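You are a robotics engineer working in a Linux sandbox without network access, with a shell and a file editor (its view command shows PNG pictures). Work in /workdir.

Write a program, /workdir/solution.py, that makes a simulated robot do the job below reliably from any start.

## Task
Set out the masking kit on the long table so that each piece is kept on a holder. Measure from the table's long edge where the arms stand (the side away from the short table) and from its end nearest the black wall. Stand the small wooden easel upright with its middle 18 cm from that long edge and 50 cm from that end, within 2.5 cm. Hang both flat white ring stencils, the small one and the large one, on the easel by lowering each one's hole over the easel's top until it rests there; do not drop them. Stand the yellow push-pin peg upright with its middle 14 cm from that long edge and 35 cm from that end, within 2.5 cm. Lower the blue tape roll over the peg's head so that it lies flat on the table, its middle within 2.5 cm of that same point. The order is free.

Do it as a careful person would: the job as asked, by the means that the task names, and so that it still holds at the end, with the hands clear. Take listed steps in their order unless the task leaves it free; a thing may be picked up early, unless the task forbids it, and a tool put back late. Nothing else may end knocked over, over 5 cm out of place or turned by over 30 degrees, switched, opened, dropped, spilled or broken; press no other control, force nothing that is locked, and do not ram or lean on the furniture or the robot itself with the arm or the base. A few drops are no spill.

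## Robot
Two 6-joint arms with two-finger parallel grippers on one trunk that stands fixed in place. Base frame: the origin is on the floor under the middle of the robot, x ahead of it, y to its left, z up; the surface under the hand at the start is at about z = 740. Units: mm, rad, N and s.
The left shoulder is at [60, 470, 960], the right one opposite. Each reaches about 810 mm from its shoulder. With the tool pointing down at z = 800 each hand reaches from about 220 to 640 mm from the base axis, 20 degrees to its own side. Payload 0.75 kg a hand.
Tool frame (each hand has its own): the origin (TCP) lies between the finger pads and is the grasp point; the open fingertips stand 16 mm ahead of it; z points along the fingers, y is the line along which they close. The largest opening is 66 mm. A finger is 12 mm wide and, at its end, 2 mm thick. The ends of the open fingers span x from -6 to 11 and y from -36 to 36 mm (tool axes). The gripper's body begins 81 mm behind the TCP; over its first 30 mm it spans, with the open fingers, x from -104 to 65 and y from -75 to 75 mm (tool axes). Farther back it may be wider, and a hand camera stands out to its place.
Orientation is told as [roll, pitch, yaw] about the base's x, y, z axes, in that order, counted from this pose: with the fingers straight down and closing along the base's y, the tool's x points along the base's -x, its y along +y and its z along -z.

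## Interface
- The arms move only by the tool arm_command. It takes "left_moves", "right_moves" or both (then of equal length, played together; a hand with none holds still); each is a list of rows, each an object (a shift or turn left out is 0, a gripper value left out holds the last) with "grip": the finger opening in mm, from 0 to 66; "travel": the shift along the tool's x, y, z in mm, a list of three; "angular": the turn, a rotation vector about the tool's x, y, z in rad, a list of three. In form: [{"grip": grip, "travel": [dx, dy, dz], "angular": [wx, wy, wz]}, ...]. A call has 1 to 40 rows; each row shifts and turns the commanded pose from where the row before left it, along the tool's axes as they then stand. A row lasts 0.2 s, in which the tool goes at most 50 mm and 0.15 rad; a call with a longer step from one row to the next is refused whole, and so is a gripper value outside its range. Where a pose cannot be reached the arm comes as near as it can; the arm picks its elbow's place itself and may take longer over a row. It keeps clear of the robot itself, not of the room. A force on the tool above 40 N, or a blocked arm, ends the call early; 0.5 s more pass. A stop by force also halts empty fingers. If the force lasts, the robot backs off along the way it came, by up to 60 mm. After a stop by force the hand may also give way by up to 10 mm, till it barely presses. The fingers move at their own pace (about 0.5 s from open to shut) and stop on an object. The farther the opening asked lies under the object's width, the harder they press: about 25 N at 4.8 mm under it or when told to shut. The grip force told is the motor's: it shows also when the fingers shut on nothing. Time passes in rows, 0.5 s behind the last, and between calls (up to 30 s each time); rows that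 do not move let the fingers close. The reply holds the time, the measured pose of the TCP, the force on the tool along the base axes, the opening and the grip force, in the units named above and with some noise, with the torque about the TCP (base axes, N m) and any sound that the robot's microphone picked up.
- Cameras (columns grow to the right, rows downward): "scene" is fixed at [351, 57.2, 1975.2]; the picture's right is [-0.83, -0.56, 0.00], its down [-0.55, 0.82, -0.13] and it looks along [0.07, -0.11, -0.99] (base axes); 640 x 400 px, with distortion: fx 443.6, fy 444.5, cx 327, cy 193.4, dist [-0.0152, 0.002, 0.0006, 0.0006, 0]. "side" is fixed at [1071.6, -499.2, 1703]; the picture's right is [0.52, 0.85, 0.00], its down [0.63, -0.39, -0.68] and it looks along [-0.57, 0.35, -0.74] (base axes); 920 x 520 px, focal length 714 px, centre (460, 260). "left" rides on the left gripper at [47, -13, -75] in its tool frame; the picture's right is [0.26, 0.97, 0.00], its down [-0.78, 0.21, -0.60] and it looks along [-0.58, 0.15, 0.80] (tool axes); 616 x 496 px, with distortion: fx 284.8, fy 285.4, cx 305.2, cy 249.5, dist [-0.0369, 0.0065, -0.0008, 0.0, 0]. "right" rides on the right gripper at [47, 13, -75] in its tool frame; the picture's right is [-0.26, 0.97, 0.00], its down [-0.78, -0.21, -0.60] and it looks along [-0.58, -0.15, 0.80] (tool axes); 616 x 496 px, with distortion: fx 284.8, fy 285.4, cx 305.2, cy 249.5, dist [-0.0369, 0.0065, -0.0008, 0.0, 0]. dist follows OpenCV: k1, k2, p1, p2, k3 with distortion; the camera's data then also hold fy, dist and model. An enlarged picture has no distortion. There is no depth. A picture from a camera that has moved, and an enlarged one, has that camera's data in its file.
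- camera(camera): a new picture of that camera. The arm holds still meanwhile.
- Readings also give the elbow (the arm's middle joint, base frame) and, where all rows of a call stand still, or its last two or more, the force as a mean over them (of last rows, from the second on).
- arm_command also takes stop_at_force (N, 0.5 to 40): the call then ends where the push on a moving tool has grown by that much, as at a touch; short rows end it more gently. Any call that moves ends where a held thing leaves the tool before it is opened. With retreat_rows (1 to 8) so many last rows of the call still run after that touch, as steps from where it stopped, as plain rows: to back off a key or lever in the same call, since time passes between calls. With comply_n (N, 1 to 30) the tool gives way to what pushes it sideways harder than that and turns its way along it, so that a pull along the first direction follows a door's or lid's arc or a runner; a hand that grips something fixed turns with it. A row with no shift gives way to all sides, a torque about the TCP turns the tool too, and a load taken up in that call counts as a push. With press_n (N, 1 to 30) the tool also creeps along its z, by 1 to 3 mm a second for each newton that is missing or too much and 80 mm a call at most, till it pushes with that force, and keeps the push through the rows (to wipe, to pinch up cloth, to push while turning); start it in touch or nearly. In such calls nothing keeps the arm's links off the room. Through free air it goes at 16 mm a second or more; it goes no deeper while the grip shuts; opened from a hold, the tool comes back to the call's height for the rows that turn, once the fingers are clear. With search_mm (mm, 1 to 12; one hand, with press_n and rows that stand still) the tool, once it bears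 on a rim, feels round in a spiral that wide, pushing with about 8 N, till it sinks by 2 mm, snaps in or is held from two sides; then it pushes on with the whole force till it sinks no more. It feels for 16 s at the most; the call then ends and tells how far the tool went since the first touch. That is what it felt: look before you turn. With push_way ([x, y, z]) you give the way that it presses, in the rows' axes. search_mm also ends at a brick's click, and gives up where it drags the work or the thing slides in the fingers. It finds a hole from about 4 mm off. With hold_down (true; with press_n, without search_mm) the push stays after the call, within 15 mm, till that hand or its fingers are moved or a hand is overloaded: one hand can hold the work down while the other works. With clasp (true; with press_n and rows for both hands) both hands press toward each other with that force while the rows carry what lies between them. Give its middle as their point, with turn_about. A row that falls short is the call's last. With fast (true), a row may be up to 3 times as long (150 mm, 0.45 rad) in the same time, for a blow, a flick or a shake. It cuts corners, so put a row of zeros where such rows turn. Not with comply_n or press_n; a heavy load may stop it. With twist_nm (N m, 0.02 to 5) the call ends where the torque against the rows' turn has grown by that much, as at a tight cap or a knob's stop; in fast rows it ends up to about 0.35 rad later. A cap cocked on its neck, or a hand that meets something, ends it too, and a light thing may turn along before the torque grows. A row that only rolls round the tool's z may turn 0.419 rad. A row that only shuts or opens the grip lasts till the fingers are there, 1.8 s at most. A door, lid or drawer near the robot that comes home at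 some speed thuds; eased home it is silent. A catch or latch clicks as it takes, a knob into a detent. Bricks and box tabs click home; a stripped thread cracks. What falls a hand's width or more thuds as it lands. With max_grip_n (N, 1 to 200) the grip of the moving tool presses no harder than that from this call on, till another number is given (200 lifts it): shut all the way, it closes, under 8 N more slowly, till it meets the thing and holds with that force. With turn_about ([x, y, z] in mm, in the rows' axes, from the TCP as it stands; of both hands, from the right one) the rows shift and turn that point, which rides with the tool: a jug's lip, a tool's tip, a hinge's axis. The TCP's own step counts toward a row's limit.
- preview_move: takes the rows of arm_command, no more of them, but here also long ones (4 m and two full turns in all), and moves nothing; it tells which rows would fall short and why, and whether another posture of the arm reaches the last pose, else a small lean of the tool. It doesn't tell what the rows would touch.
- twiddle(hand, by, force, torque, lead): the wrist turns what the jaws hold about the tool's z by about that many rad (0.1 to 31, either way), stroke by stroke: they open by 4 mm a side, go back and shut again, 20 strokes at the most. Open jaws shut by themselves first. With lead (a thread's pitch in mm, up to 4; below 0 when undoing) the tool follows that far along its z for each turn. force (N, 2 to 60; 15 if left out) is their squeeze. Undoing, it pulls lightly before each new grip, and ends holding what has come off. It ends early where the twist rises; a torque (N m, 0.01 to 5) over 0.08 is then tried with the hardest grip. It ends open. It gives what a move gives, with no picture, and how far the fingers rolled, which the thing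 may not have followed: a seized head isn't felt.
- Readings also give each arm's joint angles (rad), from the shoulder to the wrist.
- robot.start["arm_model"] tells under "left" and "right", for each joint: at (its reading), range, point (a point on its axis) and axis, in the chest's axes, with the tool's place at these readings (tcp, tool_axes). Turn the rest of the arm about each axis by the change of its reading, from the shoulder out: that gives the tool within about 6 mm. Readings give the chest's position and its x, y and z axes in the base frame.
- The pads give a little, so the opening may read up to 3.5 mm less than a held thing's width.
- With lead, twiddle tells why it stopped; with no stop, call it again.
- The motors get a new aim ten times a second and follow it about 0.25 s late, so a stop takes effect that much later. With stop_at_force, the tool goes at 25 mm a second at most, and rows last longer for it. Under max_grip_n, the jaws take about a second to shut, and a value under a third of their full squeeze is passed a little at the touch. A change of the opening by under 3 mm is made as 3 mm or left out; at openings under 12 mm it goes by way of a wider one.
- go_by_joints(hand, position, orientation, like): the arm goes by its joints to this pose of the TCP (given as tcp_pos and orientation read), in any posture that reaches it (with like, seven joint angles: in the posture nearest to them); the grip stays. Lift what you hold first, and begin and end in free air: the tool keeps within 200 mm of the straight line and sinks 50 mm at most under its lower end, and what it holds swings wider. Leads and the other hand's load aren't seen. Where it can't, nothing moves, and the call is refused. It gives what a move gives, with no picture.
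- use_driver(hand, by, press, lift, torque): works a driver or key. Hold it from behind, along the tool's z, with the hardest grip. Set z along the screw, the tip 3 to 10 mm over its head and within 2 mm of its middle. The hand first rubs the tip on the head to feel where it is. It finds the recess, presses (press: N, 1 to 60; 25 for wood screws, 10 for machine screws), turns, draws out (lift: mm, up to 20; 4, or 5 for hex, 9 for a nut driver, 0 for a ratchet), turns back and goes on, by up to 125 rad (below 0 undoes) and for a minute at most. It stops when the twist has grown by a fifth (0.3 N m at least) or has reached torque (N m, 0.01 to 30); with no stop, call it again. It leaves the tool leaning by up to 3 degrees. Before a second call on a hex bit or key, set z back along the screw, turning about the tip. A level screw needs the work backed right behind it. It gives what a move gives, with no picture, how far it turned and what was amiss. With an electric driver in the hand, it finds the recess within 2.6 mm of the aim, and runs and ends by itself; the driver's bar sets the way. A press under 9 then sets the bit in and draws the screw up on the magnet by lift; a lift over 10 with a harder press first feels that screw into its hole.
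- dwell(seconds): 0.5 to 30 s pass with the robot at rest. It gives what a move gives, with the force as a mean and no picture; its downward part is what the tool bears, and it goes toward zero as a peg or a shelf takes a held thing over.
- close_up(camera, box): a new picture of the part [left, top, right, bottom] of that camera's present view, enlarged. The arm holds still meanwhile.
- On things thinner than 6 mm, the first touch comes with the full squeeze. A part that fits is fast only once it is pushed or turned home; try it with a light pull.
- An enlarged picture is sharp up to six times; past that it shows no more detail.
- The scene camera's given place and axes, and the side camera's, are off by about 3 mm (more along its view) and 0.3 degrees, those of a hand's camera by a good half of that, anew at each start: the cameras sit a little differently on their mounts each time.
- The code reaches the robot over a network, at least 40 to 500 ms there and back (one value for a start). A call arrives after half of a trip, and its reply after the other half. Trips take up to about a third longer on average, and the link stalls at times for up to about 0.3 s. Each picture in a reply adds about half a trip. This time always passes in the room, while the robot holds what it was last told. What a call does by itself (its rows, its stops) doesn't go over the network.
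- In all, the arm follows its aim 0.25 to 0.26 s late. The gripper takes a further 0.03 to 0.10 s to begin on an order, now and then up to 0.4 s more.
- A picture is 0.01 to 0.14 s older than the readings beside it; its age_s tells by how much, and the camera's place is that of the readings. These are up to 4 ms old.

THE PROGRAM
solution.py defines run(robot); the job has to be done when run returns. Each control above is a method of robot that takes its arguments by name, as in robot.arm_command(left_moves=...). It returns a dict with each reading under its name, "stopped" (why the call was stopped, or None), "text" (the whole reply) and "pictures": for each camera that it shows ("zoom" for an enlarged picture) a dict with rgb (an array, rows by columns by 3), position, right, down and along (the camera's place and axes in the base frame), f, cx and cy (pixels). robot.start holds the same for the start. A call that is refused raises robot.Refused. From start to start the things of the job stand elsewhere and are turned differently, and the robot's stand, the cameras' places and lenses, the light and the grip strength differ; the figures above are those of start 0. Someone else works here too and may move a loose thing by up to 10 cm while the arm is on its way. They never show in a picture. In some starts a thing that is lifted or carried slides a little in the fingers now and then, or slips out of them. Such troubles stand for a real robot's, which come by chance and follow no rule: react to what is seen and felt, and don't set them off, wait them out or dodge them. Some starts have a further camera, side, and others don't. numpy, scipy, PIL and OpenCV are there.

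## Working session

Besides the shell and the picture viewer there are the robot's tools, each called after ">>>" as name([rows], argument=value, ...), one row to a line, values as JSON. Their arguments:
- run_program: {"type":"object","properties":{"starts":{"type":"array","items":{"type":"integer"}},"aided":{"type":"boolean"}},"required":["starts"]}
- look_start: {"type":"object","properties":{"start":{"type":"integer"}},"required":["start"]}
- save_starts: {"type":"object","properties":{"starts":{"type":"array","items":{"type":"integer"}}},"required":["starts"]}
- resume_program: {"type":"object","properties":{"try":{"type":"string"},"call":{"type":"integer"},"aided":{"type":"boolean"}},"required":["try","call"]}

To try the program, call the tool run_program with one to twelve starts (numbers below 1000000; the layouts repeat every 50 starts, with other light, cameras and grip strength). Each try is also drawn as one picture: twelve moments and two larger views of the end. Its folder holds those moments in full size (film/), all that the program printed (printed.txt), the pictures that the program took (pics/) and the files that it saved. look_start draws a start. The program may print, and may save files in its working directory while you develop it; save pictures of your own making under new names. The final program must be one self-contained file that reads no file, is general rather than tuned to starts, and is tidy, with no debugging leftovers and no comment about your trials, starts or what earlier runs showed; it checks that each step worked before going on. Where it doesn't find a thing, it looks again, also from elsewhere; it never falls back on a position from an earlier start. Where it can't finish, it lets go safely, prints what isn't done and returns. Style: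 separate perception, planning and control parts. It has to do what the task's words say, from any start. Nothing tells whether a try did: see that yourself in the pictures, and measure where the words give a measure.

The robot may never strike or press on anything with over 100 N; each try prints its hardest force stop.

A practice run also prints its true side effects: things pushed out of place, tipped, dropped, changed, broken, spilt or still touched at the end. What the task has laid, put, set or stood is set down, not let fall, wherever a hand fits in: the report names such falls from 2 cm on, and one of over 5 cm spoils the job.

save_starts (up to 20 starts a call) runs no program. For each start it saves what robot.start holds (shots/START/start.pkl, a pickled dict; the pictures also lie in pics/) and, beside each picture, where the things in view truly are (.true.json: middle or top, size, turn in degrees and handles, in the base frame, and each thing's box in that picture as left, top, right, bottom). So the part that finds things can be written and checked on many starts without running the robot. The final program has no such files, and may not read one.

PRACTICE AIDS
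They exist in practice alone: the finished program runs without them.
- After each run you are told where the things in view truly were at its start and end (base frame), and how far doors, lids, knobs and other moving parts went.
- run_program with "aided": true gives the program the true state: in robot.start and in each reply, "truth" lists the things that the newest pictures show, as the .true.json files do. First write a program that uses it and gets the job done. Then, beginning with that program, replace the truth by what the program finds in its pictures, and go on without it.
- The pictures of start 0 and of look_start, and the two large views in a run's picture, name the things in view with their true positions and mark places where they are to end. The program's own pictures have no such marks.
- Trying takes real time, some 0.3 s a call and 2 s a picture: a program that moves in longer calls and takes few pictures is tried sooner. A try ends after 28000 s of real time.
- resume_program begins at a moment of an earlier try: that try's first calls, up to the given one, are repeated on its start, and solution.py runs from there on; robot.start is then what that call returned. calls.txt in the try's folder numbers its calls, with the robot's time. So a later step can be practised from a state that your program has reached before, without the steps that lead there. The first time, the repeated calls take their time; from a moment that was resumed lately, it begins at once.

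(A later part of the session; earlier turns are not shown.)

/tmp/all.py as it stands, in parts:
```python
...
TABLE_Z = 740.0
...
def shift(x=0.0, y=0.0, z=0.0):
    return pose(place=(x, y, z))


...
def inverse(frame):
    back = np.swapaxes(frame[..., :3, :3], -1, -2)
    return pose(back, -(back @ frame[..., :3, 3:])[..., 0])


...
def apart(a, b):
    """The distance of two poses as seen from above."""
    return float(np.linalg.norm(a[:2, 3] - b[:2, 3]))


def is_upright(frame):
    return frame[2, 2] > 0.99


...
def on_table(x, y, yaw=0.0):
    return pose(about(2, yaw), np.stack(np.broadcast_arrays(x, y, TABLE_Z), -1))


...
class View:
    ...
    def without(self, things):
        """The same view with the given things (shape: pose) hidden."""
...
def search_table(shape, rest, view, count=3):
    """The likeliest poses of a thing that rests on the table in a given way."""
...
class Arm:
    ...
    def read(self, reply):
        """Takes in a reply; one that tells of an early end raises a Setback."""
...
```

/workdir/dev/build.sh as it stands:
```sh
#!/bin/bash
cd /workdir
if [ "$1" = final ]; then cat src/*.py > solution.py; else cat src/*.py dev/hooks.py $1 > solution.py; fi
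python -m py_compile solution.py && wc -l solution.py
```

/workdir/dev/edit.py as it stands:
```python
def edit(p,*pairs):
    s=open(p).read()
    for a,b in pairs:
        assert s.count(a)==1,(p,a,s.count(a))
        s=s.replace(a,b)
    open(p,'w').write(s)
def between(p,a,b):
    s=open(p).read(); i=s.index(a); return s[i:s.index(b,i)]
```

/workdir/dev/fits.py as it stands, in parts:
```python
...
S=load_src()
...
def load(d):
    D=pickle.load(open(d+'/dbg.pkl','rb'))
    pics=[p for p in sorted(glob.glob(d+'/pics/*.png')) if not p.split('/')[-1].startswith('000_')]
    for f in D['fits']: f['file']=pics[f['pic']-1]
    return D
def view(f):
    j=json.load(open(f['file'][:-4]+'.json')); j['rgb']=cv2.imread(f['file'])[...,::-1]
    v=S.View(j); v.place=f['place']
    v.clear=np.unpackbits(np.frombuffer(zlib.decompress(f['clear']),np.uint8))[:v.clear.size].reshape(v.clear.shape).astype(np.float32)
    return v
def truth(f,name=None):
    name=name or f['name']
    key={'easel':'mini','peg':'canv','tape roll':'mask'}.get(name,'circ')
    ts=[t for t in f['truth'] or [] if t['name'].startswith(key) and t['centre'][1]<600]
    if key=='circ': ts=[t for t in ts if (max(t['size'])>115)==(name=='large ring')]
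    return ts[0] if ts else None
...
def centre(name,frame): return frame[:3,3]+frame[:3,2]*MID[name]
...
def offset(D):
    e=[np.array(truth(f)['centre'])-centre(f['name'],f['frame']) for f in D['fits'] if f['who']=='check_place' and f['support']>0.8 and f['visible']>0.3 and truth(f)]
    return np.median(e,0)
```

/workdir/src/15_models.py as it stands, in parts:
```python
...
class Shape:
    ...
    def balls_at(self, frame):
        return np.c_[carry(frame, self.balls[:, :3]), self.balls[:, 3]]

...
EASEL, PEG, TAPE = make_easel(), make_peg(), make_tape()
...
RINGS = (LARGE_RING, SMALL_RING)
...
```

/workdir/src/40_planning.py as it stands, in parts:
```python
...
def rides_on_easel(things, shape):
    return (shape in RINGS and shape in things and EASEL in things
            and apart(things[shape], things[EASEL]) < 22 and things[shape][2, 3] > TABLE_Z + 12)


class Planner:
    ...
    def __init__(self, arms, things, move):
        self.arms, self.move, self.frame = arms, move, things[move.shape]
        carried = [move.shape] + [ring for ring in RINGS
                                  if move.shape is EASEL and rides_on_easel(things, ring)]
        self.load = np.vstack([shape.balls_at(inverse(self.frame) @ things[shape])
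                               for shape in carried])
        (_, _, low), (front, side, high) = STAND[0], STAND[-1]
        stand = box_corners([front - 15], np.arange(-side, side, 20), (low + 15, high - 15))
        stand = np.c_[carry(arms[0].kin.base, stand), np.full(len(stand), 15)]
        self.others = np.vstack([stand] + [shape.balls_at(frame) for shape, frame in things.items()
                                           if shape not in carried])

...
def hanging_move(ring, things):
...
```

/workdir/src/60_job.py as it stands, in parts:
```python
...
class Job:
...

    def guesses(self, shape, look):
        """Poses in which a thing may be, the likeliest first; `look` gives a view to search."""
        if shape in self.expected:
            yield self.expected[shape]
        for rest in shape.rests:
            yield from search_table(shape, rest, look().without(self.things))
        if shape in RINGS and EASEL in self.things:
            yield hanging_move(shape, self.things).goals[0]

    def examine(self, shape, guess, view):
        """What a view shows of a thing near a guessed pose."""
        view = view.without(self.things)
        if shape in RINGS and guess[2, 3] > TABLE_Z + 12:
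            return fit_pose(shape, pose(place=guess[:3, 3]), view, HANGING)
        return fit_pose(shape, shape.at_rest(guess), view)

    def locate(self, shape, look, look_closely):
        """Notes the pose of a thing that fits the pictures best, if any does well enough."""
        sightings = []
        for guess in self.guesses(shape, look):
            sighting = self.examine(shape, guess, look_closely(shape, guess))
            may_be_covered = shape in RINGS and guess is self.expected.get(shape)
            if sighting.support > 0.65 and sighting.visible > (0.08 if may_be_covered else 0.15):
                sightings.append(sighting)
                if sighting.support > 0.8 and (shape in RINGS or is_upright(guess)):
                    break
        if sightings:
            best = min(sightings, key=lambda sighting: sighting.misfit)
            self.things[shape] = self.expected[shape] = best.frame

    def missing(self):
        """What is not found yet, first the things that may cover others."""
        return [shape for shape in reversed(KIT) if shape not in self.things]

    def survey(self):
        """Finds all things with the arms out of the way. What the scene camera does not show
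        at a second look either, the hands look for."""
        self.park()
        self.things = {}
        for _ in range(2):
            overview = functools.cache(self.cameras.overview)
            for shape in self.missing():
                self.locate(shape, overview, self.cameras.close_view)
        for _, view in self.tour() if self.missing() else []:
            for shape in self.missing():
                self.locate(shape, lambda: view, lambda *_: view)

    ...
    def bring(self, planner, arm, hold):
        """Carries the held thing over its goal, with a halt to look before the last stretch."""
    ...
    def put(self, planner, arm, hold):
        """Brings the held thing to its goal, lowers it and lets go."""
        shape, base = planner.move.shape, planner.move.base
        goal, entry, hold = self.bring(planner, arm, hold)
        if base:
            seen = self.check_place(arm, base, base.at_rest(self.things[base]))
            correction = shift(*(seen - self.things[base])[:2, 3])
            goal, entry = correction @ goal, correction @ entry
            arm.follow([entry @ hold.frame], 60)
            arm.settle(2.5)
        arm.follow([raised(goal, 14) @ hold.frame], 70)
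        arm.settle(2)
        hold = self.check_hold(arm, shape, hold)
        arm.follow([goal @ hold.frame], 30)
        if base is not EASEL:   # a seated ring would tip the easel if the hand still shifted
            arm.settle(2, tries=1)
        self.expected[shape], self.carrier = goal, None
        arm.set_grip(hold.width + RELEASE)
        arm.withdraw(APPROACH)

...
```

```bash
cd /workdir; cat src/50_control.py; cat dev/hooks.py; cat dev/shifted.py; cat dev/edit.py; cat dev/stats.py; ls runs | tail -20
```

```text
# ======================================================================================
# Control
# ======================================================================================

class Arm:
    """Moves one arm to true poses. The soft joints stop short of their aim by their friction
    and sag under the arm's weight, so each aim leads its target by that much."""

    ROWS_PER_CALL, ROW_SHIFT, ROW_TURN = 40, 48.0, 0.14
    TRAVEL_HEIGHT = 220.0

    def __init__(self, robot, hand):
        self.robot, self.hand = robot, hand
        self.kin = Kinematics(robot.start, hand)
        self.read(robot.start)
        self.target = self.joints.copy()
        self.aim = self.kin.nominal(self.joints)
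        self.way, self.trim = np.zeros(6), np.zeros(6)
        self.parked, self.trail = False, []

    def read(self, reply):
        """Takes in a reply; one that tells of an early end raises a Setback."""
        self.reply = reply
        self.joints = self.kin.solve(tool_reading(reply, self.hand))
        self.gap = reply[self.hand + "_finger_gap"]
        if reply.get("stopped"):
            self.target, self.aim = self.joints.copy(), self.kin.nominal(self.joints)
            self.way = np.zeros(6)
            raise Setback(f"the {self.hand} arm {reply['stopped']}")

    @property
    def tool(self):
        return self.kin.tool(self.joints)

    @property
    def is_shut(self):
        return self.reply[self.hand + "_grip_force"] > 3

    def body(self):
        """The convex parts of the arm as it stands."""
        cube = box_corners(*[(-35, 35)] * 3)
        shoulder, elbow = carry(self.kin.base, np.array([self.kin.shoulder,
                                                         self.reply[self.hand + "_elbow"]]))
        wrist = (self.tool @ shift(z=-self.kin.hand))[:3, 3]
        return ([carry(self.tool, part) for part in gripper_corners(round(self.gap))]
                + [np.vstack([elbow + cube, end + cube]) for end in (shoulder, wrist)])

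    def lead(self, joints):
        """What to add to a joint target so that the joint comes to rest on it."""
        wrist = self.kin.nominal(joints) @ shift(z=-100)
        load = np.linalg.norm(wrist[:2, 3] - self.kin.shoulder[:2]) / 450
        friction = np.array([0.002, 0.008 + 0.011 * load, 0.008, 0.002, 0.003, 0.002])
        sag = np.array([0, -0.006 + 0.016 * load, 0, 0, 0.003, 0])
        return self.way * friction - sag + self.trim

    def send(self, aims, grip=None):
        """Plays a list of aims as rows."""
        rows, self.parked = [], False
        for aim in aims:
            size = max(distance(self.aim, aim) / self.ROW_SHIFT,
                       np.linalg.norm(turn_between(self.aim, aim)) / self.ROW_TURN)
            for step in (line_of_poses(self.aim, aim, 25) if size > 1 else [aim]):
                rows.append({"travel": (inverse(self.aim) @ step)[:3, 3].tolist(),
                             "angular": turn_between(self.aim, step).tolist()})
                self.aim = step
        if grip is not None:
            rows[0]["grip"] = float(grip)
        for first in range(0, len(rows), self.ROWS_PER_CALL):
            moves = {self.hand + "_moves": rows[first:first + self.ROWS_PER_CALL]}
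            self.read(self.robot.arm_command(**moves))

    def play(self, postures, speed, grip=None):
        """Goes through joint postures, easing in and out, at up to `speed` mm/s."""
        postures = np.vstack([self.target, postures])
        steps = np.diff(postures, axis=0) * [450, 450, 350, 250, 250, 200]
        length = np.r_[0, np.cumsum(np.linalg.norm(steps, axis=1) + 1e-6)]
        count = int(1.5 * length[-1] / (0.2 * speed)) + 2
        part = np.arange(1, count + 1) / count
        along = length[-1] * part ** 2 * (3 - 2 * part)
        ends = np.stack([np.interp(along, length, column) for column in postures.T], -1)
        self.trail.extend(ends)
        aims = []
        for index, posture in enumerate(ends):
            coming = ends[min(index + 2, count - 1)] - self.target
            self.way = np.where(np.abs(coming) > 0.003, np.sign(coming), self.way)
            self.target = posture
            aims.append(self.kin.nominal(posture + self.lead(posture)))
        self.send(aims, grip)

    def follow(self, poses, speed, grip=None):
        """Goes on straight lines through true poses."""
        postures = self.kin.joints(path_through([self.kin.tool(self.target), *poses]))
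        if not np.isfinite(postures).all() or np.abs(np.diff(postures, axis=0)).max() > 1:
            raise Setback(f"the {self.hand} arm cannot follow its path")
        self.play(postures, speed, grip)

    def settle(self, tolerance=1.5, tries=6):
        """Trims the aim until the tool is on its target. For use in free air."""
        for _ in range(tries):
            wanted = self.kin.tool(self.target)
            if (distance(wanted, self.tool) < tolerance
                    and np.linalg.norm(turn_between(wanted, self.tool)) < 0.02):
                return
            error = self.target - self.joints
            self.way = np.where(np.abs(error) > 0.003, np.sign(error), self.way)
            self.trim = np.clip(self.trim + 0.8 * error, -0.06, 0.06)
            self.send([self.kin.nominal(self.target + self.lead(self.target))])

    def jump(self, posture, splits=2):
        """Goes to a posture through free air; this also gives the aim a known value. Where the
        robot finds no way, it is sent half of the way first."""
        self.way, self.trim = np.sign(posture - self.joints), np.zeros(6)
        aimed = posture + self.lead(posture)
        aim = self.kin.nominal(aimed)
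        angles = Rotation.from_matrix(aim[:3, :3] @ about(1, np.pi)).as_euler("xyz")
        self.parked = False
        try:
            self.read(self.robot.go_by_joints(
                hand=self.hand, position=aim[:3, 3].tolist(), orientation=angles.tolist(),
                like=np.insert(aimed, 2, 0).tolist()))
            self.target, self.aim = posture, aim
        except self.robot.Refused as refusal:
            if not splits:
                raise Setback(f"the {self.hand} arm cannot get there: {refusal}") from None
            self.jump(self.above((self.joints + posture) / 2, self.TRAVEL_HEIGHT), splits - 1)
            self.jump(posture, splits - 1)

        self.send([self.aim], opening)

    def park(self):
        """Clears the scene camera's view of the table."""
        if not self.parked:
            side = np.sign(self.kin.shoulder[1])
            self.jump(self.kin.solve(self.kin.pointing(self.kin.shoulder + [160, 250 * side, 70])))
            self.parked = True

    def above(self, posture, height):
        """The posture swung up from the shoulder till the gripper is that high over the table."""
        postures = self.kin.swung_up(posture, np.arange(0, 0.8, 0.02))
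        corners = carry(self.kin.tool(postures), np.vstack(gripper_corners(FULL_OPENING)))
        return postures[np.minimum(corners[..., 2].min(-1), TABLE_Z + height).argmax()]

    def hover(self, tool):
        """Goes over a pose, as low as the tallest thing allows, with the fingers wide open."""
        posture = self.kin.joints(tool)
        self.jump(self.above(posture, self.TRAVEL_HEIGHT))
        self.play([self.above(posture, EASEL.height + 25)], 200, FULL_OPENING)

    def withdraw(self, length):
        """Backs away along the fingers and swings up."""
        postures = self.kin.joints(line_of_poses(self.tool, self.tool @ shift(z=-length)))
        postures = np.vstack([self.joints, postures[self.kin.slack(postures) > -0.1]])
        self.play(postures, 70)
        self.play([self.above(self.target, self.TRAVEL_HEIGHT)], 200)

    def grasp(self):
        """Shuts the fingers and begins a new trail."""
        self.set_grip(0)
        self.trail = [self.joints]

    def retrace(self):
        """Goes back along the trail to where the fingers were shut."""
        trail = np.array(self.trail)
        self.play(trail[np.linalg.norm(trail - self.joints, axis=1).argmin()::-1], 90)

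    def relax(self):
        """Stays where the tool is, without pressing."""
        self.target, self.way = self.joints.copy(), np.zeros(6)
        self.send([self.kin.nominal(self.target + self.lead(self.target))])

    def touch_down(self, most):
        """Goes on downward in small steps until something holds the tool back."""
        for _ in range(int(most / 2)):
            before = self.tool[2, 3]
            self.follow([raised(self.kin.tool(self.target), -2)], 40)
            lag = self.tool[2, 3] - self.kin.tool(self.target)[2, 3]
            if lag > 3 and before - self.tool[2, 3] < 0.5:
                break
        self.relax()


# ---- development hooks (not part of the final program) ----
import pickle, time, traceback, zlib
np.set_printoptions(suppress=True, linewidth=200, precision=1)
_log = open('log.txt', 'w', buffering=1)
_state = {'n': 0, 't': 0.0, 'robot': None, 'fits': [], 'truth': []}
def LOG(*a): print(f"[{_state['t']:6.1f}]", *a, file=_log)
def tilt_of(frame): return float(np.arccos(np.clip(frame[2, 2], -1, 1)))
def _desc(f): return f"{f[:3,3]-[0,0,TABLE_Z]} yaw {np.degrees(heading(f)):.0f} tilt {np.degrees(tilt_of(f)):.1f}"
def _overlay(shape, frame, view, text, guess=None):
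    pts, _ = shape.outline(frame, view.eye)
    px = view.project(carry(frame, pts))
    lo, hi = np.maximum(px.min(0) - 40, 0), np.minimum(px.max(0) + 40, view.rgb.shape[1::-1])
    c, k = (lo + hi) / 2, 400 / max(np.max(hi - lo), 60)
    M = np.array([[k, 0, 200 - k * c[0]], [0, k, 200 - k * c[1]]])
    im = view.rgb.copy(); im[view.clear < 0.5] = im[view.clear < 0.5] * 0.75 + [45, 0, 45]
    im = cv2.warpAffine(im.clip(0, 255).astype(np.uint8), M, (400, 400))
    *_, found, vis = find_edges(shape, frame, view, 2)
    for p, f, v in zip(px, found, vis):
        cv2.circle(im, tuple(int(round(x)) for x in (p - c) * k + 200), 1, (0, 255, 0) if f else (255, 0, 0) if v else (0, 120, 255), -1)
    cv2.putText(im, text, (3, 14), 0, 0.45, (0, 0, 0), 3); cv2.putText(im, text, (3, 14), 0, 0.45, (255, 255, 0), 1)
    return im
_fit = fit_pose
def fit_pose(shape, guess, view, *a, **k):
    s = _fit(shape, guess, view, *a, **k)
    _state['n'] += 1
    import sys; who = sys._getframe(1).f_code.co_name
    if who == 'examine': who = 'confirm'
    if who == 'fit_held': who = 'check_hold' if a[0] is GRIPPED else 'slide'
    LOG(f"  fit#{_state['n']} {shape.name} sup {s.support:.2f} vis {s.visible:.2f} mis {s.misfit:.2f}", _desc(s.frame), 'd', s.frame[:3, 3] - guess[:3, 3], 'rot', np.degrees(turn_between(guess, s.frame)), who)
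    if who != 'watch' or s.support < 0.7:
        cv2.imwrite(f"fit_{_state['n']:03d}_0.jpg", _overlay(shape, s.frame, view, f"#{_state['n']} {shape.name} {s.support:.2f}/{s.visible:.2f} {who}")[..., ::-1])
    _state['fits'].append(dict(n=_state['n'], name=shape.name, who=who, guess=guess, frame=s.frame, place=view.place, pic=view.pic, support=s.support, visible=s.visible,
        clear=zlib.compress(np.packbits(view.clear > 0.5).tobytes()), pivot=a[1] if len(a) > 1 else None, hanging=bool(a) and a[0] is HANGING, truth=_state['truth'][-1][1] if _state['truth'] else None, t=_state['t']))
    return s
def _wrap(cls, name, after=None, before=None):
    f = getattr(cls, name)
    def g(self, *a, **k):
        if before: before(self, *a, **k)
        r = f(self, *a, **k)
        if after: after(self, r, *a, **k)
        return r
    setattr(cls, name, g)
_wrap(View, '__init__', lambda v, r, *a: setattr(v, 'pic', _state.get('pic', 0)))
def _armlog(tag):
    def f(arm, r, *a, **k):
        w = arm.kin.tool(arm.target)
        LOG(f"  {arm.hand} {tag} at", arm.tool[:3, 3] - [0, 0, TABLE_Z], 'err', arm.tool[:3, 3] - w[:3, 3], f"{np.degrees(np.linalg.norm(turn_between(w, arm.tool))):.1f}deg gap {arm.gap} gf {arm.reply[arm.hand+'_grip_force']} F", arm.reply[arm.hand + '_wrist_force'], f'bend {arm.joints[2]-arm.kin.crook:.2f}')
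    return f
for _n in ('touch_down', 'follow', 'settle', 'set_grip', 'hover', 'relax', 'retrace', 'withdraw'): _wrap(Arm, _n, _armlog(_n))
def _read(arm, r, reply):
    _state['t'] = reply['time']
    if reply.get('stopped'): LOG('STOPPED', reply['stopped'])
    extra = [l for l in reply.get('text', '').split('\n') if l and not l.startswith(('time', 'left', 'right', 'chest'))]
    if extra and reply['time'] > 0: LOG('TEXT', extra)
_wrap(Arm, 'read', before=lambda arm, reply: _read(arm, None, reply))
def _plan(pl, plan, *a):
    LOG('PLAN', pl.move.shape.name, 'aside' * pl.move.is_aside, plan and (plan.arm.hand, plan.hold.width, round(plan.hold.cost, 1), f'lean {180-np.degrees(tilt_of(plan.hold.frame)):.0f}', _desc(plan.start)))
_wrap(Planner, 'plan', _plan)
_wrap(Job, 'survey', lambda j, r: LOG('SURVEY', *[f'\n      {s.name}: {_desc(f)}' for s, f in j.things.items()]))
_wrap(Job, 'learn_table', lambda j, r: LOG('CORNER', _desc(j.agenda.corner), 'base', j.arms[0].kin.base[:3, 3], [(np.degrees(a.kin.offsets), a.kin.mount[:3, 3]) for a in j.arms]))
_wrap(Job, 'put', lambda j, r, pl, *a: LOG('PUT', pl.move.shape.name, _desc(j.expected[pl.move.shape])))
_wrap(Setback, '__init__', lambda s, r, *a: LOG('SETBACK', *a))
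_cal = calibrate
def calibrate(arms, s):
    e = _cal(arms, s); LOG('CAL', np.round(e, 1).tolist(), [len(x[2][0]) for x in s]); return e
class _Spy:
    def __init__(self, robot): self._r = robot; self.start = robot.start; self.Refused = robot.Refused; self.n = 0; self.pics = []
    def __getattr__(self, name):
        f = getattr(self._r, name)
        def g(**k):
            try: r = f(**k)
            except self.Refused as e: LOG('REFUSED', name, e, k if name == 'go_by_joints' else ''); raise
            self.n += 1
            if r.get('truth'):
                tr = r['truth']; tr = tr['things'] if isinstance(tr, dict) else tr
                _state['truth'].append((self.n, tr))
                line = ' '.join(f"{t['name'][:6]}{[int(c) for c in t['centre']]} y{t.get('yaw')} t{t.get('tilt')}" for t in tr if t['name'][:4] in ('mini', 'circ', 'canv', 'mask') and t['centre'][1] < 600)
                if line != _state.get('line'): LOG('    truth', line)
                _state['line'] = line
            if r.get('pictures'): _state['pic'] = _state.get('pic', 0) + 1; LOG(f'    call {self.n} picture', list(r['pictures']))
            return r
        return g
def run(robot):
    t0 = time.time(); job = Job(_Spy(robot))
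    try: job.run()
    except Exception: traceback.print_exc(); LOG(traceback.format_exc())
    LOG('END real', round(time.time() - t0), 'cpu', round(time.process_time()))
    pickle.dump({'fits': _state['fits'], 'truth': _state['truth'], 'kin': [(a.kin.base, a.kin.offsets, a.kin.mount, a.kin.seat) for a in job.arms]}, open('dbg.pkl', 'wb'))


# ---- fault injection: the marks are first taken to lie elsewhere (development only) ----
import os, random
_rng = random.Random(os.getpid() + int(time.time()))
_sh = {'true': None, 'left': _rng.choice([0, 0, 1])}
def _shift_marks(j, r):
    _sh['true'] = dict(j.agenda.marks)
    for group in ((EASEL,) + RINGS, (PEG, TAPE)):
        a = _rng.uniform(-1.3, 1.3)
        for s in group: j.agenda.marks[s] = shift(45 * np.cos(a), 45 * np.sin(a)) @ j.agenda.marks[s]
def _restore(j, r):
    if _sh['true'] and len(j.agenda.undone(j.things)) <= _sh['left']:
        j.agenda.marks, _sh['true'] = _sh['true'], None; LOG('INJECT true marks')
_wrap(Job, 'learn_table', _shift_marks); _wrap(Job, 'survey', _restore)
def edit(p,*pairs):
    s=open(p).read()
    for a,b in pairs:
        assert s.count(a)==1,(p,a,s.count(a))
        s=s.replace(a,b)
    open(p,'w').write(s)
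def between(p,a,b):
    s=open(p).read(); i=s.index(a); return s[i:s.index(b,i)]
import sys,glob,re,numpy as np
def parse(l):
    out={}
    for m in re.finditer(r'(mini e|circle|canvas|maskin)\[(-?\d+), (-?\d+), (-?\d+)\] y(\S+) t(\S+)',l):
        out.setdefault(m[1],[]).append(np.array([float(x) if x!='None' else 0 for x in m.groups()[1:]]))
    return out
key={'easel':'mini e','peg':'canvas','tape':'maskin','large':'circle','small':'circle'}
for d in sorted(sum((glob.glob(f'/workdir/runs/{a}*') for a in sys.argv[1:]),[])):
    L=open(d+'/log.txt').read().split('\n'); cur={}; hist=[]; out=[]
    for l in L:
        if ' truth ' in l: cur={**cur,**parse(l)}
        hist.append(cur)
    start=0
    for i,l in enumerate(L):
        if ' PLAN ' in l: start=i
        if ' PUT ' in l:
            name=l.split('PUT ')[1].split()[0]
            j=max(k for k in range(i) if 'set_grip' in L[k])
            k=max(k for k in range(j) if ' truth ' not in L[k])
            a,b=hist[k].get(key[name]),hist[i].get(key[name])
            if not a or not b: continue
            goal=np.array([float(x) for x in re.search(r'\[([^\]]*)\] yaw',l)[1].split()])+[0,0,740]
            A=min(a,key=lambda t:np.linalg.norm(t[:3]-goal)); B=min(b,key=lambda t:np.linalg.norm(t[:3]-goal))
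            s=f"{name[:2]} fall{A[2]-B[2]:3.0f} t{A[4]:2.0f}"
            if name in('large','small'):
                e0,e1=hist[start].get('mini e'),hist[i].get('mini e')
                tm=max(h['mini e'][0][4] for h in hist[start:i] if 'mini e' in h)
                s+=f"/{l.split('tilt ')[1][:-2]:>2} push{np.linalg.norm((e0[0]-e1[0])[:2]):3.0f} et{tm:.0f}"
            else: s+=f" mv{np.linalg.norm((A-B)[:2]):2.0f}"
            out.append(s)
    print(d.split('/')[-1].ljust(13),' | '.join(out))
012_start72
012_start74
013_start52
013_start54
013_start59
013_start68
013_start70
013_start77
014_start53
014_start55
014_start58
014_start60
014_start62
014_start67
015_start51
015_start56
015_start57
015_start61
015_start64
015_start66
```

```bash
cd /workdir; for s in 51 64 66; do echo == $s; grep -n -E "INJECT|SETBACK|PLAN|PUT|SURVEY|^      [a-z]" runs/015_start$s/log.txt | head -90 | cut -c1-150 | awk '/INJECT/{f=1} f' | head -50; done
```

```text
== 51
433:[ 298.6] INJECT true marks
434:[ 298.6] PLAN easel  ('left', 6.6, 1.5, 'lean 36', '[554.4  61.3  -0. ] yaw -166 tilt 0.1')
497:[ 340.3] PUT easel [513.9  42.    0. ] yaw -150 tilt 0.0
719:[ 403.9] SURVEY 
720:      tape roll: [ 511.8 -127.1   -0.7] yaw -120 tilt 0.2 
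721:      peg: [ 514.4 -123.5   -0.1] yaw -180 tilt 0.1
722:[ 403.9] PLAN peg  None
723:[ 403.9] PLAN tape roll aside ('right', 13.0, 0.0, 'lean 0', '[ 511.8 -127.1   -0.7] yaw -120 tilt 0.2')
771:[ 471.1] PUT tape roll [ 499.5 -233.     0. ] yaw -135 tilt 0.0
990:[ 536.0] SURVEY 
991:      tape roll: [ 496.2 -232.7   -0.6] yaw -135 tilt 0.2 
992:      peg: [ 514.7 -123.2   -0. ] yaw -180 tilt 0.1
993:[ 536.0] PLAN peg  ('right', 22, 0.3, 'lean 20', '[ 514.7 -123.2   -0. ] yaw 0 tilt 0.1')
1037:[ 599.7] PUT peg [ 474.2 -108.1    0. ] yaw 0 tilt 0.0
1237:[ 666.4] SURVEY 
1238:      tape roll: [ 496.2 -232.7   -0.6] yaw -135 tilt 0.2 
1239:      peg: [ 471.8 -109.1   -0. ] yaw 0 tilt 0.1 
1240:      small ring: [ 640.8 -124.7   -0. ] yaw -0 tilt 0.0 
1241:      easel: [536.9 140.   30.1] yaw 53 tilt 98.8
1242:[ 666.4] PLAN easel  ('left', 6.6, 0.2, 'lean 50', '[536.9 140.   30.1] yaw 53 tilt 98.8')
1250:[ 700.2] SETBACK the easel is no longer where it was
1466:[ 770.8] SURVEY 
1467:      tape roll: [ 496.2 -232.7   -0.6] yaw -135 tilt 0.2 
1468:      peg: [ 471.8 -109.    -0. ] yaw 0 tilt 0.1 
1469:      small ring: [ 600.6 -264.1    0. ] yaw -0 tilt 0.0 
1470:      easel: [536.8 139.3  30.1] yaw 53 tilt 98.8
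1471:[ 770.8] PLAN easel  ('left', 6.6, 0.2, 'lean 50', '[536.8 139.3  30.1] yaw 53 tilt 98.8')
1479:[ 804.5] SETBACK the easel is no longer where it was
1695:[ 876.2] SURVEY 
1696:      tape roll: [ 496.2 -232.7   -0.6] yaw -135 tilt 0.2 
1697:      peg: [ 471.8 -109.    -0. ] yaw 0 tilt 0.1 
1698:      small ring: [ 600.2 -264.     0. ] yaw -0 tilt 0.0 
1699:      easel: [535.9 141.   30.1] yaw 53 tilt 98.8
1700:[ 876.2] PLAN easel  ('left', 6.6, 1.2, 'lean 50', '[535.9 141.   30.1] yaw 53 tilt 98.8')
1708:[ 909.9] SETBACK the easel is no longer where it was
1924:[ 982.8] SURVEY 
1925:      tape roll: [ 496.2 -232.7   -0.6] yaw -135 tilt 0.2 
1926:      peg: [ 471.8 -109.    -0. ] yaw 0 tilt 0.1 
1927:      small ring: [ 599.9 -264.4    0. ] yaw 0 tilt 0.0 
1928:      easel: [536.5 139.3  30. ] yaw 53 tilt 98.8
1929:[ 982.8] PLAN easel  ('left', 6.6, 1.2, 'lean 50', '[536.5 139.3  30. ] yaw 53 tilt 98.8')
1939:[1020.9] SETBACK the easel is no longer where it was
2147:[1091.7] SURVEY 
2148:      tape roll: [ 496.2 -232.7   -0.6] yaw -135 tilt 0.2 
== 64
472:[ 368.7] INJECT true marks
473:[ 368.7] PLAN easel  ('left', 6.6, 0.2, 'lean 50', '[487.   69.9   0. ] yaw -44 tilt 0.1')
535:[ 416.1] PUT easel [449.  40.   0.] yaw -30 tilt 0.0
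742:[ 501.5] SURVEY 
743:      tape roll: [432.8 -77.8  -0.2] yaw -150 tilt 0.0 
744:      peg: [438.2 -74.8   0. ] yaw 15 tilt 0.2 
745:      large ring: [ 435.7 -490.     0. ] yaw -0 tilt 0.0 
746:      easel: [449.4  42.5  -0.3] yaw -30 tilt 0.1
747:[ 501.5] PLAN peg  None
748:[ 501.5] PLAN large ring  ('right', 20.0, 2.0, 'lean 30', '[ 435.7 -490.     0. ] yaw 45 tilt 0.0')
758:[ 540.9] SETBACK the large ring is no longer where it was
939:[ 630.5] SURVEY 
940:      tape roll: [432.8 -77.8  -0.2] yaw -150 tilt 0.0 
941:      peg: [438.1 -74.8   0. ] yaw 15 tilt 0.1 
942:      small ring: [ 392.8 -370.9   -0. ] yaw 0 tilt 0.0 
943:      large ring: [ 435.6 -489.7    0. ] yaw 0 tilt 0.0 
944:      easel: [449.5  43.   -0.5] yaw -30 tilt 0.1
945:[ 630.5] PLAN peg  None
946:[ 630.5] PLAN large ring  ('right', 20.0, 2.0, 'lean 30', '[ 435.6 -489.7    0. ] yaw 45 tilt 0.0')
955:[ 664.9] SETBACK the large ring is no longer where it was
1134:[ 754.3] SURVEY 
1135:      tape roll: [432.8 -77.8  -0.2] yaw -150 tilt 0.0 
1136:      peg: [438.2 -74.8   0. ] yaw 15 tilt 0.2 
1137:      small ring: [ 394.9 -370.7   -0. ] yaw -0 tilt 0.0 
1138:      large ring: [ 436.3 -489.9    0. ] yaw 0 tilt 0.0 
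1139:      easel: [449.5  43.2  -0.4] yaw -30 tilt 0.1
1140:[ 754.3] PLAN peg  None
1141:[ 754.3] PLAN large ring  ('right', 20.0, 2.0, 'lean 30', '[ 436.3 -489.9    0. ] yaw 45 tilt 0.0')
1150:[ 788.7] SETBACK the large ring is no longer where it was
1332:[ 875.8] SURVEY 
1333:      tape roll: [432.8 -77.8  -0.2] yaw -150 tilt 0.0 
1334:      peg: [438.1 -74.8   0. ] yaw 15 tilt 0.1 
1335:      small ring: [ 394.7 -370.4   -0. ] yaw -0 tilt 0.0 
1336:      large ring: [ 436.  -489.1   -0. ] yaw 0 tilt 0.0 
1337:      easel: [449.7  42.8  -0.4] yaw -30 tilt 0.0
1338:[ 875.8] PLAN peg  None
== 66
458:[ 317.7] INJECT true marks
459:[ 317.7] PLAN easel  ('left', 6.6, 0.5, 'lean 35', '[474.  135.7  -0. ] yaw 85 tilt 0.1')
518:[ 356.2] PUT easel [452.5  83.3   0. ] yaw 75 tilt 0.0
709:[ 433.5] SURVEY 
710:      tape roll: [ 426.3 -111.     0.3] yaw -120 tilt 0.2 
711:      peg: [ 428.6 -108.3   -0. ] yaw -0 tilt 0.1 
712:      small ring: [440.8 215.7   0.1] yaw -0 tilt 0.1 
713:      large ring: [444.3 132.   -0. ] yaw 0 tilt 0.1 
714:      easel: [446.9  86.8   0. ] yaw 74 tilt 0.1
715:[ 433.5] PLAN peg  None
716:[ 433.5] PLAN large ring  ('left', 20.0, 2.0, 'lean 30', '[444.3 132.   -0. ] yaw 150 tilt 0.1')
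725:[ 467.8] SETBACK the large ring is no longer where it was
926:[ 548.6] SURVEY 
927:      tape roll: [ 426.3 -111.     0.3] yaw -120 tilt 0.2 
928:      peg: [ 428.6 -108.3   -0. ] yaw -0 tilt 0.1 
929:      small ring: [590.6  11.5  -0.1] yaw -0 tilt 0.0 
930:      easel: [497.6 195.2  30.1] yaw 78 tilt 98.8 
931:      large ring: [446.  122.3  -0. ] yaw -0 tilt 0.0
932:[ 548.6] PLAN easel  ('left', 6.6, 2.0, 'lean 65', '[497.6 195.2  30.1] yaw 78 tilt 98.8')
939:[ 582.6] SETBACK the large ring is no longer where it was
1144:[ 665.2] SURVEY 
1145:      tape roll: [ 426.3 -111.     0.3] yaw -120 tilt 0.2 
1146:      peg: [ 428.6 -108.3   -0. ] yaw -0 tilt 0.1 
1147:      small ring: [590.5  11.6  -0.1] yaw 0 tilt 0.0 
1148:      easel: [497.2 191.9  30.1] yaw 78 tilt 98.8
1149:[ 665.2] PLAN easel  ('left', 6.6, 0.2, 'lean 50', '[497.2 191.9  30.1] yaw 78 tilt 98.8')
1157:[ 699.0] SETBACK the easel is no longer where it was
1316:[ 781.5] SURVEY 
1317:      tape roll: [ 426.3 -111.     0.3] yaw -120 tilt 0.2 
1318:      peg: [ 428.6 -108.3   -0. ] yaw -0 tilt 0.1 
1319:      small ring: [583.2 -83.4  -0. ] yaw -0 tilt 0.0 
1320:      large ring: [515.8 -77.8  -0. ] yaw -0 tilt 0.0 
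1321:      easel: [476.9 104.7  -0. ] yaw -131 tilt 0.0
1322:[ 781.5] PLAN easel  ('left', 6.6, 0.2, 'lean 50', '[476.9 104.7  -0. ] yaw -131 tilt 0.0')
1331:[ 815.6] SETBACK the easel is no longer where it was
1504:[ 894.2] SURVEY 
```

```bash
cd /workdir; grep -h "confirm" runs/01[0-2]_*/log.txt | awk '{n=$0; sub(/.*fit#[0-9]+ /,"",n); split(n,a," sup "); split(a[2],b," "); print a[1], b[1], b[3]}' | python -c "
import sys,collections,numpy as np
d=collections.defaultdict(list)
for l in sys.stdin:
    p=l.split(); d[' '.join(p[:-2])].append((float(p[-2]),float(p[-1])))
for k,v in d.items():
    v=np.array(v); print(k,len(v), np.histogram(v[:,0],[0,.3,.5,.6,.65,.7,.75,.8,.85,.9,.95,1.01])[0], 'vis of accepted',np.percentile(v[v[:,0]>.65,1],[0,1,5,25]))
"; cat dev/fits.py; cat dev/t_refit.py
```

```text
small ring 230 [  1   0   0   0   0   0   0   2   5  11 211] vis of accepted [1. 1. 1. 1.]
large ring 235 [  3   2   1   0   0   0   0   4   7  12 206] vis of accepted [0.38   0.4656 0.5    1.    ]
tape roll 231 [  2   0   0   0   0   0   0   0   0   0 229] vis of accepted [1. 1. 1. 1.]
peg 231 [  2   0   0   0   0   0   0   0   0   1 228] vis of accepted [0.8 0.8 0.8 0.8]
easel 253 [  9   7   0   2   2   2   2   5   8  36 180] vis of accepted [0.09   0.1333 0.2    0.39  ]
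import sys,glob,pickle,zlib,json,numpy as np,cv2,types
sys.path.insert(0,'/workdir/dev')
def load_src():
    m=types.ModuleType('S'); sys.modules['S']=m
    exec(compile(''.join(open(f).read() for f in sorted(glob.glob('/workdir/src/*.py'))),'src','exec'),m.__dict__); return m
S=load_src()
SH={s.name:s for s in S.KIT}
def load(d):
    D=pickle.load(open(d+'/dbg.pkl','rb'))
    pics=[p for p in sorted(glob.glob(d+'/pics/*.png')) if not p.split('/')[-1].startswith('000_')]
    for f in D['fits']: f['file']=pics[f['pic']-1]
    return D
def view(f):
    j=json.load(open(f['file'][:-4]+'.json')); j['rgb']=cv2.imread(f['file'])[...,::-1]
    v=S.View(j); v.place=f['place']
    v.clear=np.unpackbits(np.frombuffer(zlib.decompress(f['clear']),np.uint8))[:v.clear.size].reshape(v.clear.shape).astype(np.float32)
    return v
def truth(f,name=None):
    name=name or f['name']
    key={'easel':'mini','peg':'canv','tape roll':'mask'}.get(name,'circ')
    ts=[t for t in f['truth'] or [] if t['name'].startswith(key) and t['centre'][1]<600]
    if key=='circ': ts=[t for t in ts if (max(t['size'])>115)==(name=='large ring')]
    return ts[0] if ts else None
MID={'easel':70,'peg':15,'tape roll':12,'large ring':2,'small ring':2}
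def centre(name,frame): return frame[:3,3]+frame[:3,2]*MID[name]
def carries(D):
    out=[];last=None
    for f in D['fits']:
        if f['who']=='confirm': last=None
        if f['who']=='check_hold':
            if last!=f['name']: out.append([])
            out[-1].append(f); last=f['name']
    return out
def offset(D):
    e=[np.array(truth(f)['centre'])-centre(f['name'],f['frame']) for f in D['fits'] if f['who']=='check_place' and f['support']>0.8 and f['visible']>0.3 and truth(f)]
    return np.median(e,0)
from fits import *
np.set_printoptions(suppress=True,precision=1,linewidth=220)
name=sys.argv[1]; rows={}
for d in sorted(glob.glob('/workdir/runs/'+sys.argv[2]+'*')):
    D=load(d); o=offset(D)
    for f in D['fits']:
        if f['name']!=name or f['who']=='check_hold' or f['hanging']: continue
        t=truth(f)
        if not t: continue
        r=S.fit_pose(SH[name],f['guess'],view(f))
        e0,e1=(np.linalg.norm((np.array(t['centre'])-o-centre(name,x))[:2]) for x in (f['frame'],r.frame))
        rows.setdefault(f['who'],[]).append([e0,e1,f['support'],r.support,f['visible'],r.visible])
        if r.support<0.7 and r.visible>0.15: print(d[-8:],f['n'],f['who'],np.array(rows[f['who']][-1]).round(2).tolist())
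np.set_printoptions(precision=2)
for k,v in rows.items(): print(k,len(v),np.mean(v,0),np.min(v,0),np.max(v,0))
```

```bash
cd /workdir/dev; cat > t_ghost.py <<'E'
from fits import *
np.set_printoptions(suppress=True,precision=2,linewidth=220)
rows={}
for d in sorted(sum((glob.glob('/workdir/runs/'+a+'*') for a in sys.argv[1:]),[])):
    try: D=load(d)
    except Exception as e: print(d,e); continue
    o=offset(D)
    for f in D['fits']:
        if f['who']!='confirm' or f['support']<0.6 or f['visible']<0.08: continue
        t=truth(f)
        if not t: continue
        e=np.linalg.norm(np.array(t['centre'])-o-centre(f['name'],f['frame']))
        hand=f['place'][2,3]<1500
        k=(f['name'],'hand' if hand else 'scene','true' if e<14 else 'ghost', 'hang' if f['hanging'] else 'up' if f['frame'][2,2]>0.9 else 'lying')
        rows.setdefault(k,[]).append((f['support'],f['visible'],e,d[-11:],f['n']))
for k in sorted(rows):
    v=np.array([r[:3] for r in rows[k]]); 
    print(k,len(v),'sup',np.percentile(v[:,0],[0,5,50,95,100]),'vis',np.percentile(v[:,1],[0,5,50,100]), 'prod', np.percentile(v[:,0]*v[:,1],[0,5,50,100]))
    if k[2]=='ghost': print('     ',[(round(r[0],2),round(r[1],2),round(r[2]),r[3],r[4]) for r in sorted(rows[k])[::-1][:5]])
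    else: print('     ',[(round(r[0],2),round(r[1],2),round(r[2]),r[3],r[4]) for r in sorted(rows[k])[:4]])
E
python t_ghost.py 011 012 013 014 015 2>&1 | sed 's/np.float64//g'
```

```text
('easel', 'hand', 'ghost', 'lying') 75 sup [0.6  0.62 0.7  0.86 1.  ] vis [0.1  0.1  0.28 0.38] prod [0.07 0.09 0.2  0.26]
      [((1.0), (0.16), 209, '015_start51', 1783), ((0.87), (0.11), 60, '015_start64', 1153), ((0.87), (0.11), 60, '015_start64', 1866), ((0.86), (0.1), 61, '015_start64', 867), ((0.86), (0.1), 60, '015_start64', 1010)]
('easel', 'hand', 'ghost', 'up') 5 sup [0.61 0.62 0.67 0.72 0.72] vis [0.13 0.13 0.15 0.36] prod [0.09 0.09 0.1  0.22]
      [((0.72), (0.13), 36, '015_start66', 1383), ((0.72), (0.13), 34, '015_start66', 1511), ((0.67), (0.15), 35, '015_start66', 752), ((0.64), (0.2), 104, '015_start51', 1777), ((0.61), (0.36), 91, '015_start64', 323)]
('easel', 'hand', 'true', 'up') 63 sup [0.6  0.6  0.68 0.77 1.  ] vis [0.09 0.18 0.54 0.72] prod [0.07 0.12 0.35 0.5 ]
      [((0.6), (0.25), 1, '015_start66', 1370), ((0.6), (0.25), 1, '015_start66', 1369), ((0.6), (0.25), 2, '015_start66', 1114), ((0.6), (0.25), 2, '015_start66', 1115)]
('easel', 'scene', 'true', 'lying') 24 sup [0.89 0.91 0.96 0.99 1.  ] vis [0.67 0.72 0.77 0.77] prod [0.64 0.67 0.74 0.75]
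      [((0.89), (0.72), 3, '014_start55', 22), ((0.91), (0.75), 2, '014_start60', 103), ((0.92), (0.75), 2, '014_start60', 55), ((0.93), (0.75), 2, '014_start60', 65)]
('easel', 'scene', 'true', 'up') 289 sup [0.73 0.85 0.97 1.   1.  ] vis [0.14 0.22 0.73 0.81] prod [0.14 0.22 0.7  0.79]
      [((0.73), (0.54), 1, '013_start59', 131), ((0.74), (0.22), 2, '011_start21', 147), ((0.76), (0.76), 1, '015_start57', 152), ((0.76), (0.76), 1, '015_start57', 153)]
('large ring', 'hand', 'ghost', 'up') 38 sup [0.61 0.61 0.67 0.86 1.  ] vis [0.08 0.18 0.3  0.65] prod [0.08 0.13 0.2  0.44]
      [((1.0), (0.08), 48, '015_start66', 477), ((0.9), (0.21), 536, '015_start64', 1420), ((0.85), (0.21), 535, '015_start64', 1702), ((0.83), (0.19), 534, '015_start64', 855), ((0.83), (0.19), 534, '015_start64', 1280)]
('large ring', 'hand', 'true', 'hang') 17 sup [0.6  0.6  0.7  0.79 0.79] vis [0.29 0.46 0.94 1.  ] prod [0.23 0.36 0.58 0.71]
      [((0.6), (0.94), 3, '015_start66', 1216), ((0.6), (0.94), 3, '015_start66', 1598), ((0.61), (0.94), 2, '015_start66', 1725), ((0.61), (0.94), 3, '015_start66', 1343)]
('large ring', 'scene', 'ghost', 'up') 3 sup [0.61 0.61 0.62 0.68 0.68] vis [0.62 0.63 0.67 0.7 ] prod [0.42 0.42 0.43 0.43]
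      [((0.68), (0.62), 35, '015_start61', 142), ((0.62), (0.67), 33, '015_start56', 144), ((0.61), (0.7), 34, '015_start57', 159)]
('large ring', 'scene', 'true', 'hang') 104 sup [0.6  0.84 1.   1.   1.  ] vis [0.38 0.44 0.62 1.  ] prod [0.38 0.43 0.6  1.  ]
      [((0.6), (1.0), 4, '015_start64', 1938), ((0.79), (0.6), 7, '015_start66', 1798), ((0.82), (0.62), 9, '015_start66', 1826), ((0.82), (1.0), 2, '011_start23', 118)]
('large ring', 'scene', 'true', 'up') 198 sup [0.93 0.97 0.99 1.   1.  ] vis [1. 1. 1. 1.] prod [0.93 0.97 0.99 1.  ]
      [((0.93), (1.0), 2, '12_start206', 2), ((0.96), (1.0), 2, '12_start206', 79), ((0.96), (1.0), 2, '12_start206', 28), ((0.96), (1.0), 2, '12_start206', 53)]
('peg', 'hand', 'true', 'up') 11 sup [0.61 0.61 0.61 1.   1.  ] vis [0.08 0.09 0.56 0.62] prod [0.08 0.09 0.34 0.38]
      [((0.61), (0.56), 6, '013_start52', 147), ((0.61), (0.56), 6, '013_start52', 114), ((0.61), (0.56), 6, '013_start52', 148), ((0.61), (0.46), 10, '013_start52', 67)]
('peg', 'scene', 'true', 'lying') 2 sup [0.86 0.86 0.87 0.88 0.88] vis [1. 1. 1. 1.] prod [0.86 0.86 0.87 0.88]
      [((0.86), (1.0), 1, '014_start62', 71), ((0.88), (1.0), 2, '014_start62', 70)]
('peg', 'scene', 'true', 'up') 337 sup [0.93 1.   1.   1.   1.  ] vis [0.64 0.8  0.8  0.85] prod [0.64 0.8  0.8  0.85]
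      [((0.92), (0.8), 0, '011_start22', 80), ((0.95), (0.8), 0, '011_start22', 109), ((0.95), (0.8), 0, '011_start22', 54), ((0.98), (0.8), 0, '011_start22', 135)]
('small ring', 'hand', 'ghost', 'hang') 1 sup [0.64 0.64 0.64 0.64 0.64] vis [0.15 0.15 0.15 0.15] prod [0.09 0.09 0.09 0.09]
      [((0.64), (0.15), 60, '015_start66', 307)]
('small ring', 'hand', 'ghost', 'up') 74 sup [0.6  0.6  0.67 0.86 0.86] vis [0.21 0.22 0.42 0.71] prod [0.16 0.18 0.26 0.5 ]
      [((0.86), (0.22), 420, '015_start64', 1136), ((0.86), (0.22), 420, '015_start64', 425), ((0.86), (0.22), 420, '015_start64', 994), ((0.86), (0.22), 419, '015_start64', 854), ((0.86), (0.22), 419, '015_start64', 1279)]
('small ring', 'hand', 'true', 'hang') 1 sup [1. 1. 1. 1. 1.] vis [0.25 0.25 0.25 0.25] prod [0.25 0.25 0.25 0.25]
      [((1.0), (0.25), 2, '015_start66', 1776)]
('small ring', 'scene', 'ghost', 'hang') 1 sup [0.98 0.98 0.98 0.98 0.98] vis [1. 1. 1. 1.] prod [0.98 0.98 0.98 0.98]
      [((0.98), (1.0), 15, '015_start57', 286)]
('small ring', 'scene', 'ghost', 'up') 17 sup [0.6  0.6  0.61 0.62 0.62] vis [1. 1. 1. 1.] prod [0.6  0.6  0.61 0.62]
      [((0.62), (1.0), 83, '015_start64', 2036), ((0.62), (1.0), 83, '015_start64', 359), ((0.61), (1.0), 83, '015_start64', 645), ((0.61), (1.0), 83, '015_start64', 1341), ((0.61), (1.0), 83, '015_start64', 1638)]
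('small ring', 'scene', 'true', 'hang') 55 sup [0.79 0.85 0.93 1.   1.  ] vis [1. 1. 1. 1.] prod [0.79 0.85 0.93 1.  ]
      [((0.79), (1.0), 3, '015_start51', 129), ((0.82), (1.0), 1, '12_start268', 131), ((0.84), (1.0), 3, '014_start58', 146), ((0.85), (1.0), 1, '013_start59', 153)]
('small ring', 'scene', 'true', 'up') 245 sup [0.99 1.   1.   1.   1.  ] vis [1. 1. 1. 1.] prod [0.99 1.   1.   1.  ]
      [((0.99), (1.0), 0, '014_start60', 126), ((0.99), (1.0), 0, '014_start60', 163), ((0.99), (1.0), 0, '014_start60', 14), ((0.99), (1.0), 0, '014_start60', 1)]
('tape roll', 'scene', 'true', 'up') 342 sup [0.95 0.96 1.   1.   1.  ] vis [0.94 1.   1.   1.  ] prod [0.94 0.96 1.   1.  ]
      [((0.95), (1.0), 2, '015_start61', 245), ((0.95), (1.0), 2, '015_start61', 270), ((0.96), (1.0), 1, '011_start26', 3), ((0.96), (1.0), 1, '011_start26', 28)]
```

```bash
cd /workdir; cp -r src /tmp/src_015; python - <<'E'
exec(open('dev/edit.py').read())
p='src/60_job.py'
edit(p,(between(p,'    def guesses(','    def examine('),'''    def guesses(self, shape, look):
        """Poses in which a thing may be, the likeliest first; `look` gives a view to search."""
        if shape in self.expected:
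            yield self.expected[shape]
        for rest in shape.rests:
            yield from search_table(shape, rest, look().without(self.things))
        if shape in RINGS:
            seat = hanging_move(shape, {EASEL: on_table(0, 0)}).goals[:, 2, 3].min()
            yield from search_table(shape, shift(z=seat - TABLE_Z), look().without(self.things))

'''),
(between(p,'    def locate(','    def missing('),'''    def locate(self, shape, look, look_closely, least_visible):
        """Notes the pose of a thing that fits the pictures best, if any does well enough.
        In a new place it has to show more plainly than where it is expected."""
        sightings = []
        for guess in self.guesses(shape, look):
            sighting = self.examine(shape, guess, look_closely(shape, guess))
            least_support = 0.65 if guess is self.expected.get(shape) else 0.75
            if sighting.support > least_support and sighting.visible > least_visible:
                sightings.append(sighting)
                if sighting.support > 0.8 and (shape in RINGS or is_upright(guess)):
                    break
        if sightings:
            best = min(sightings, key=lambda sighting: sighting.misfit)
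            self.things[shape] = self.expected[shape] = best.frame

'''),
("self.locate(shape, overview, self.cameras.close_view)","self.locate(shape, overview, self.cameras.close_view, 0.1)"),
("self.locate(shape, lambda: view, lambda *_: view)","self.locate(shape, lambda: view, lambda *_: view, 0.5)"),
('''        goal, entry, hold = self.bring(planner, arm, hold)
''','''        for carried in planner.carried:
            del self.things[carried]
        goal, entry, hold = self.bring(planner, arm, hold)
'''),
("        self.expected[shape], self.carrier = goal, None\n",'''        self.expected.update({carried: goal @ seat for carried, seat in planner.carried.items()})
        self.carrier = None
'''))
p='src/40_planning.py'
edit(p,(between(p,'        carried = [move.shape]','        (_, _, low)'),'''        self.carried = {shape: inverse(self.frame) @ frame for shape, frame in things.items()
                        if shape is move.shape
                        or (move.shape is EASEL and rides_on_easel(things, shape))}
        self.load = np.vstack([shape.balls_at(seat) for shape, seat in self.carried.items()])
'''),("if shape not in carried])","if shape not in self.carried])"))
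E
cd dev; cat > t_hang.py <<'E'
# the last overview + close-ups are not enough to replay a survey, so this searches the last overview alone
from fits import *
import time
np.set_printoptions(suppress=True,precision=1,linewidth=220)
for d in sorted(sum((glob.glob('/workdir/runs/'+a+'*') for a in sys.argv[1:]),[])):
    D=load(d); o=offset(D)
    fs=[f for f in D['fits'] if f['who']=='watch' and f['name']=='large ring' and f['frame'][2,3]>760]
    if not fs: continue
    f=fs[0]; v=view(f); v.clear[2:-2,2:-2]=1
    t=time.time()
    seat=S.hanging_move(S.LARGE_RING,{S.EASEL:S.on_table(0,0)}).goals[:,2,3].min()
    g=S.search_table(S.LARGE_RING,S.shift(z=seat-740),v)
    print(d[-11:],seat,f['guess'][:3,3],[round(S.apart(x,f['guess'])) for x in g],round(time.time()-t,1))
E
python t_hang.py 012; python - <<'E'
from fits import *
print(S.hanging_move(S.SMALL_RING,{S.EASEL:S.on_table(0,0)}).goals[:,2,3].min())
E
```

```text
/012_start0 774.1285286859876 [412.8  32.8 778.8] [1, 187, 205] 0.9
/012_start1 774.1285286859876 [499.4  51.6 777.9] [5, 211, 107] 0.9
12_start107 774.1285286859876 [507.2  38.7 774.1] [3, 205, 158] 0.6
12_start113 774.1285286859876 [454.9  31.4 778.1] [1, 217, 167] 0.6
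12_start158 774.1285286859876 [412.7  86.4 777. ] [2, 224, 98] 0.6
12_start206 774.1285286859876 [406.5  -3.6 774.8] [1, 204, 107] 0.6
12_start268 774.1285286859876 [402.4  90.5 775.8] [2, 100, 231] 0.7
012_start27 774.1285286859876 [453.6  40.  775.1] [0, 213, 107] 0.6
012_start29 774.1285286859876 [456.9  28.7 775.7] [3, 219, 101] 0.6
012_start69 774.1285286859876 [503.6  34.5 778.7] [3, 213, 103] 0.6
012_start72 774.1285286859876 [464.1  79.  779.7] [2, 216, 313] 0.6
012_start74 774.1285286859876 [453.2  44.1 777.5] [4, 207, 98] 0.6
816.0882294504994
```

```bash
cd /workdir; dev/build.sh dev/shifted.py
```

```text
1689 solution.py
```

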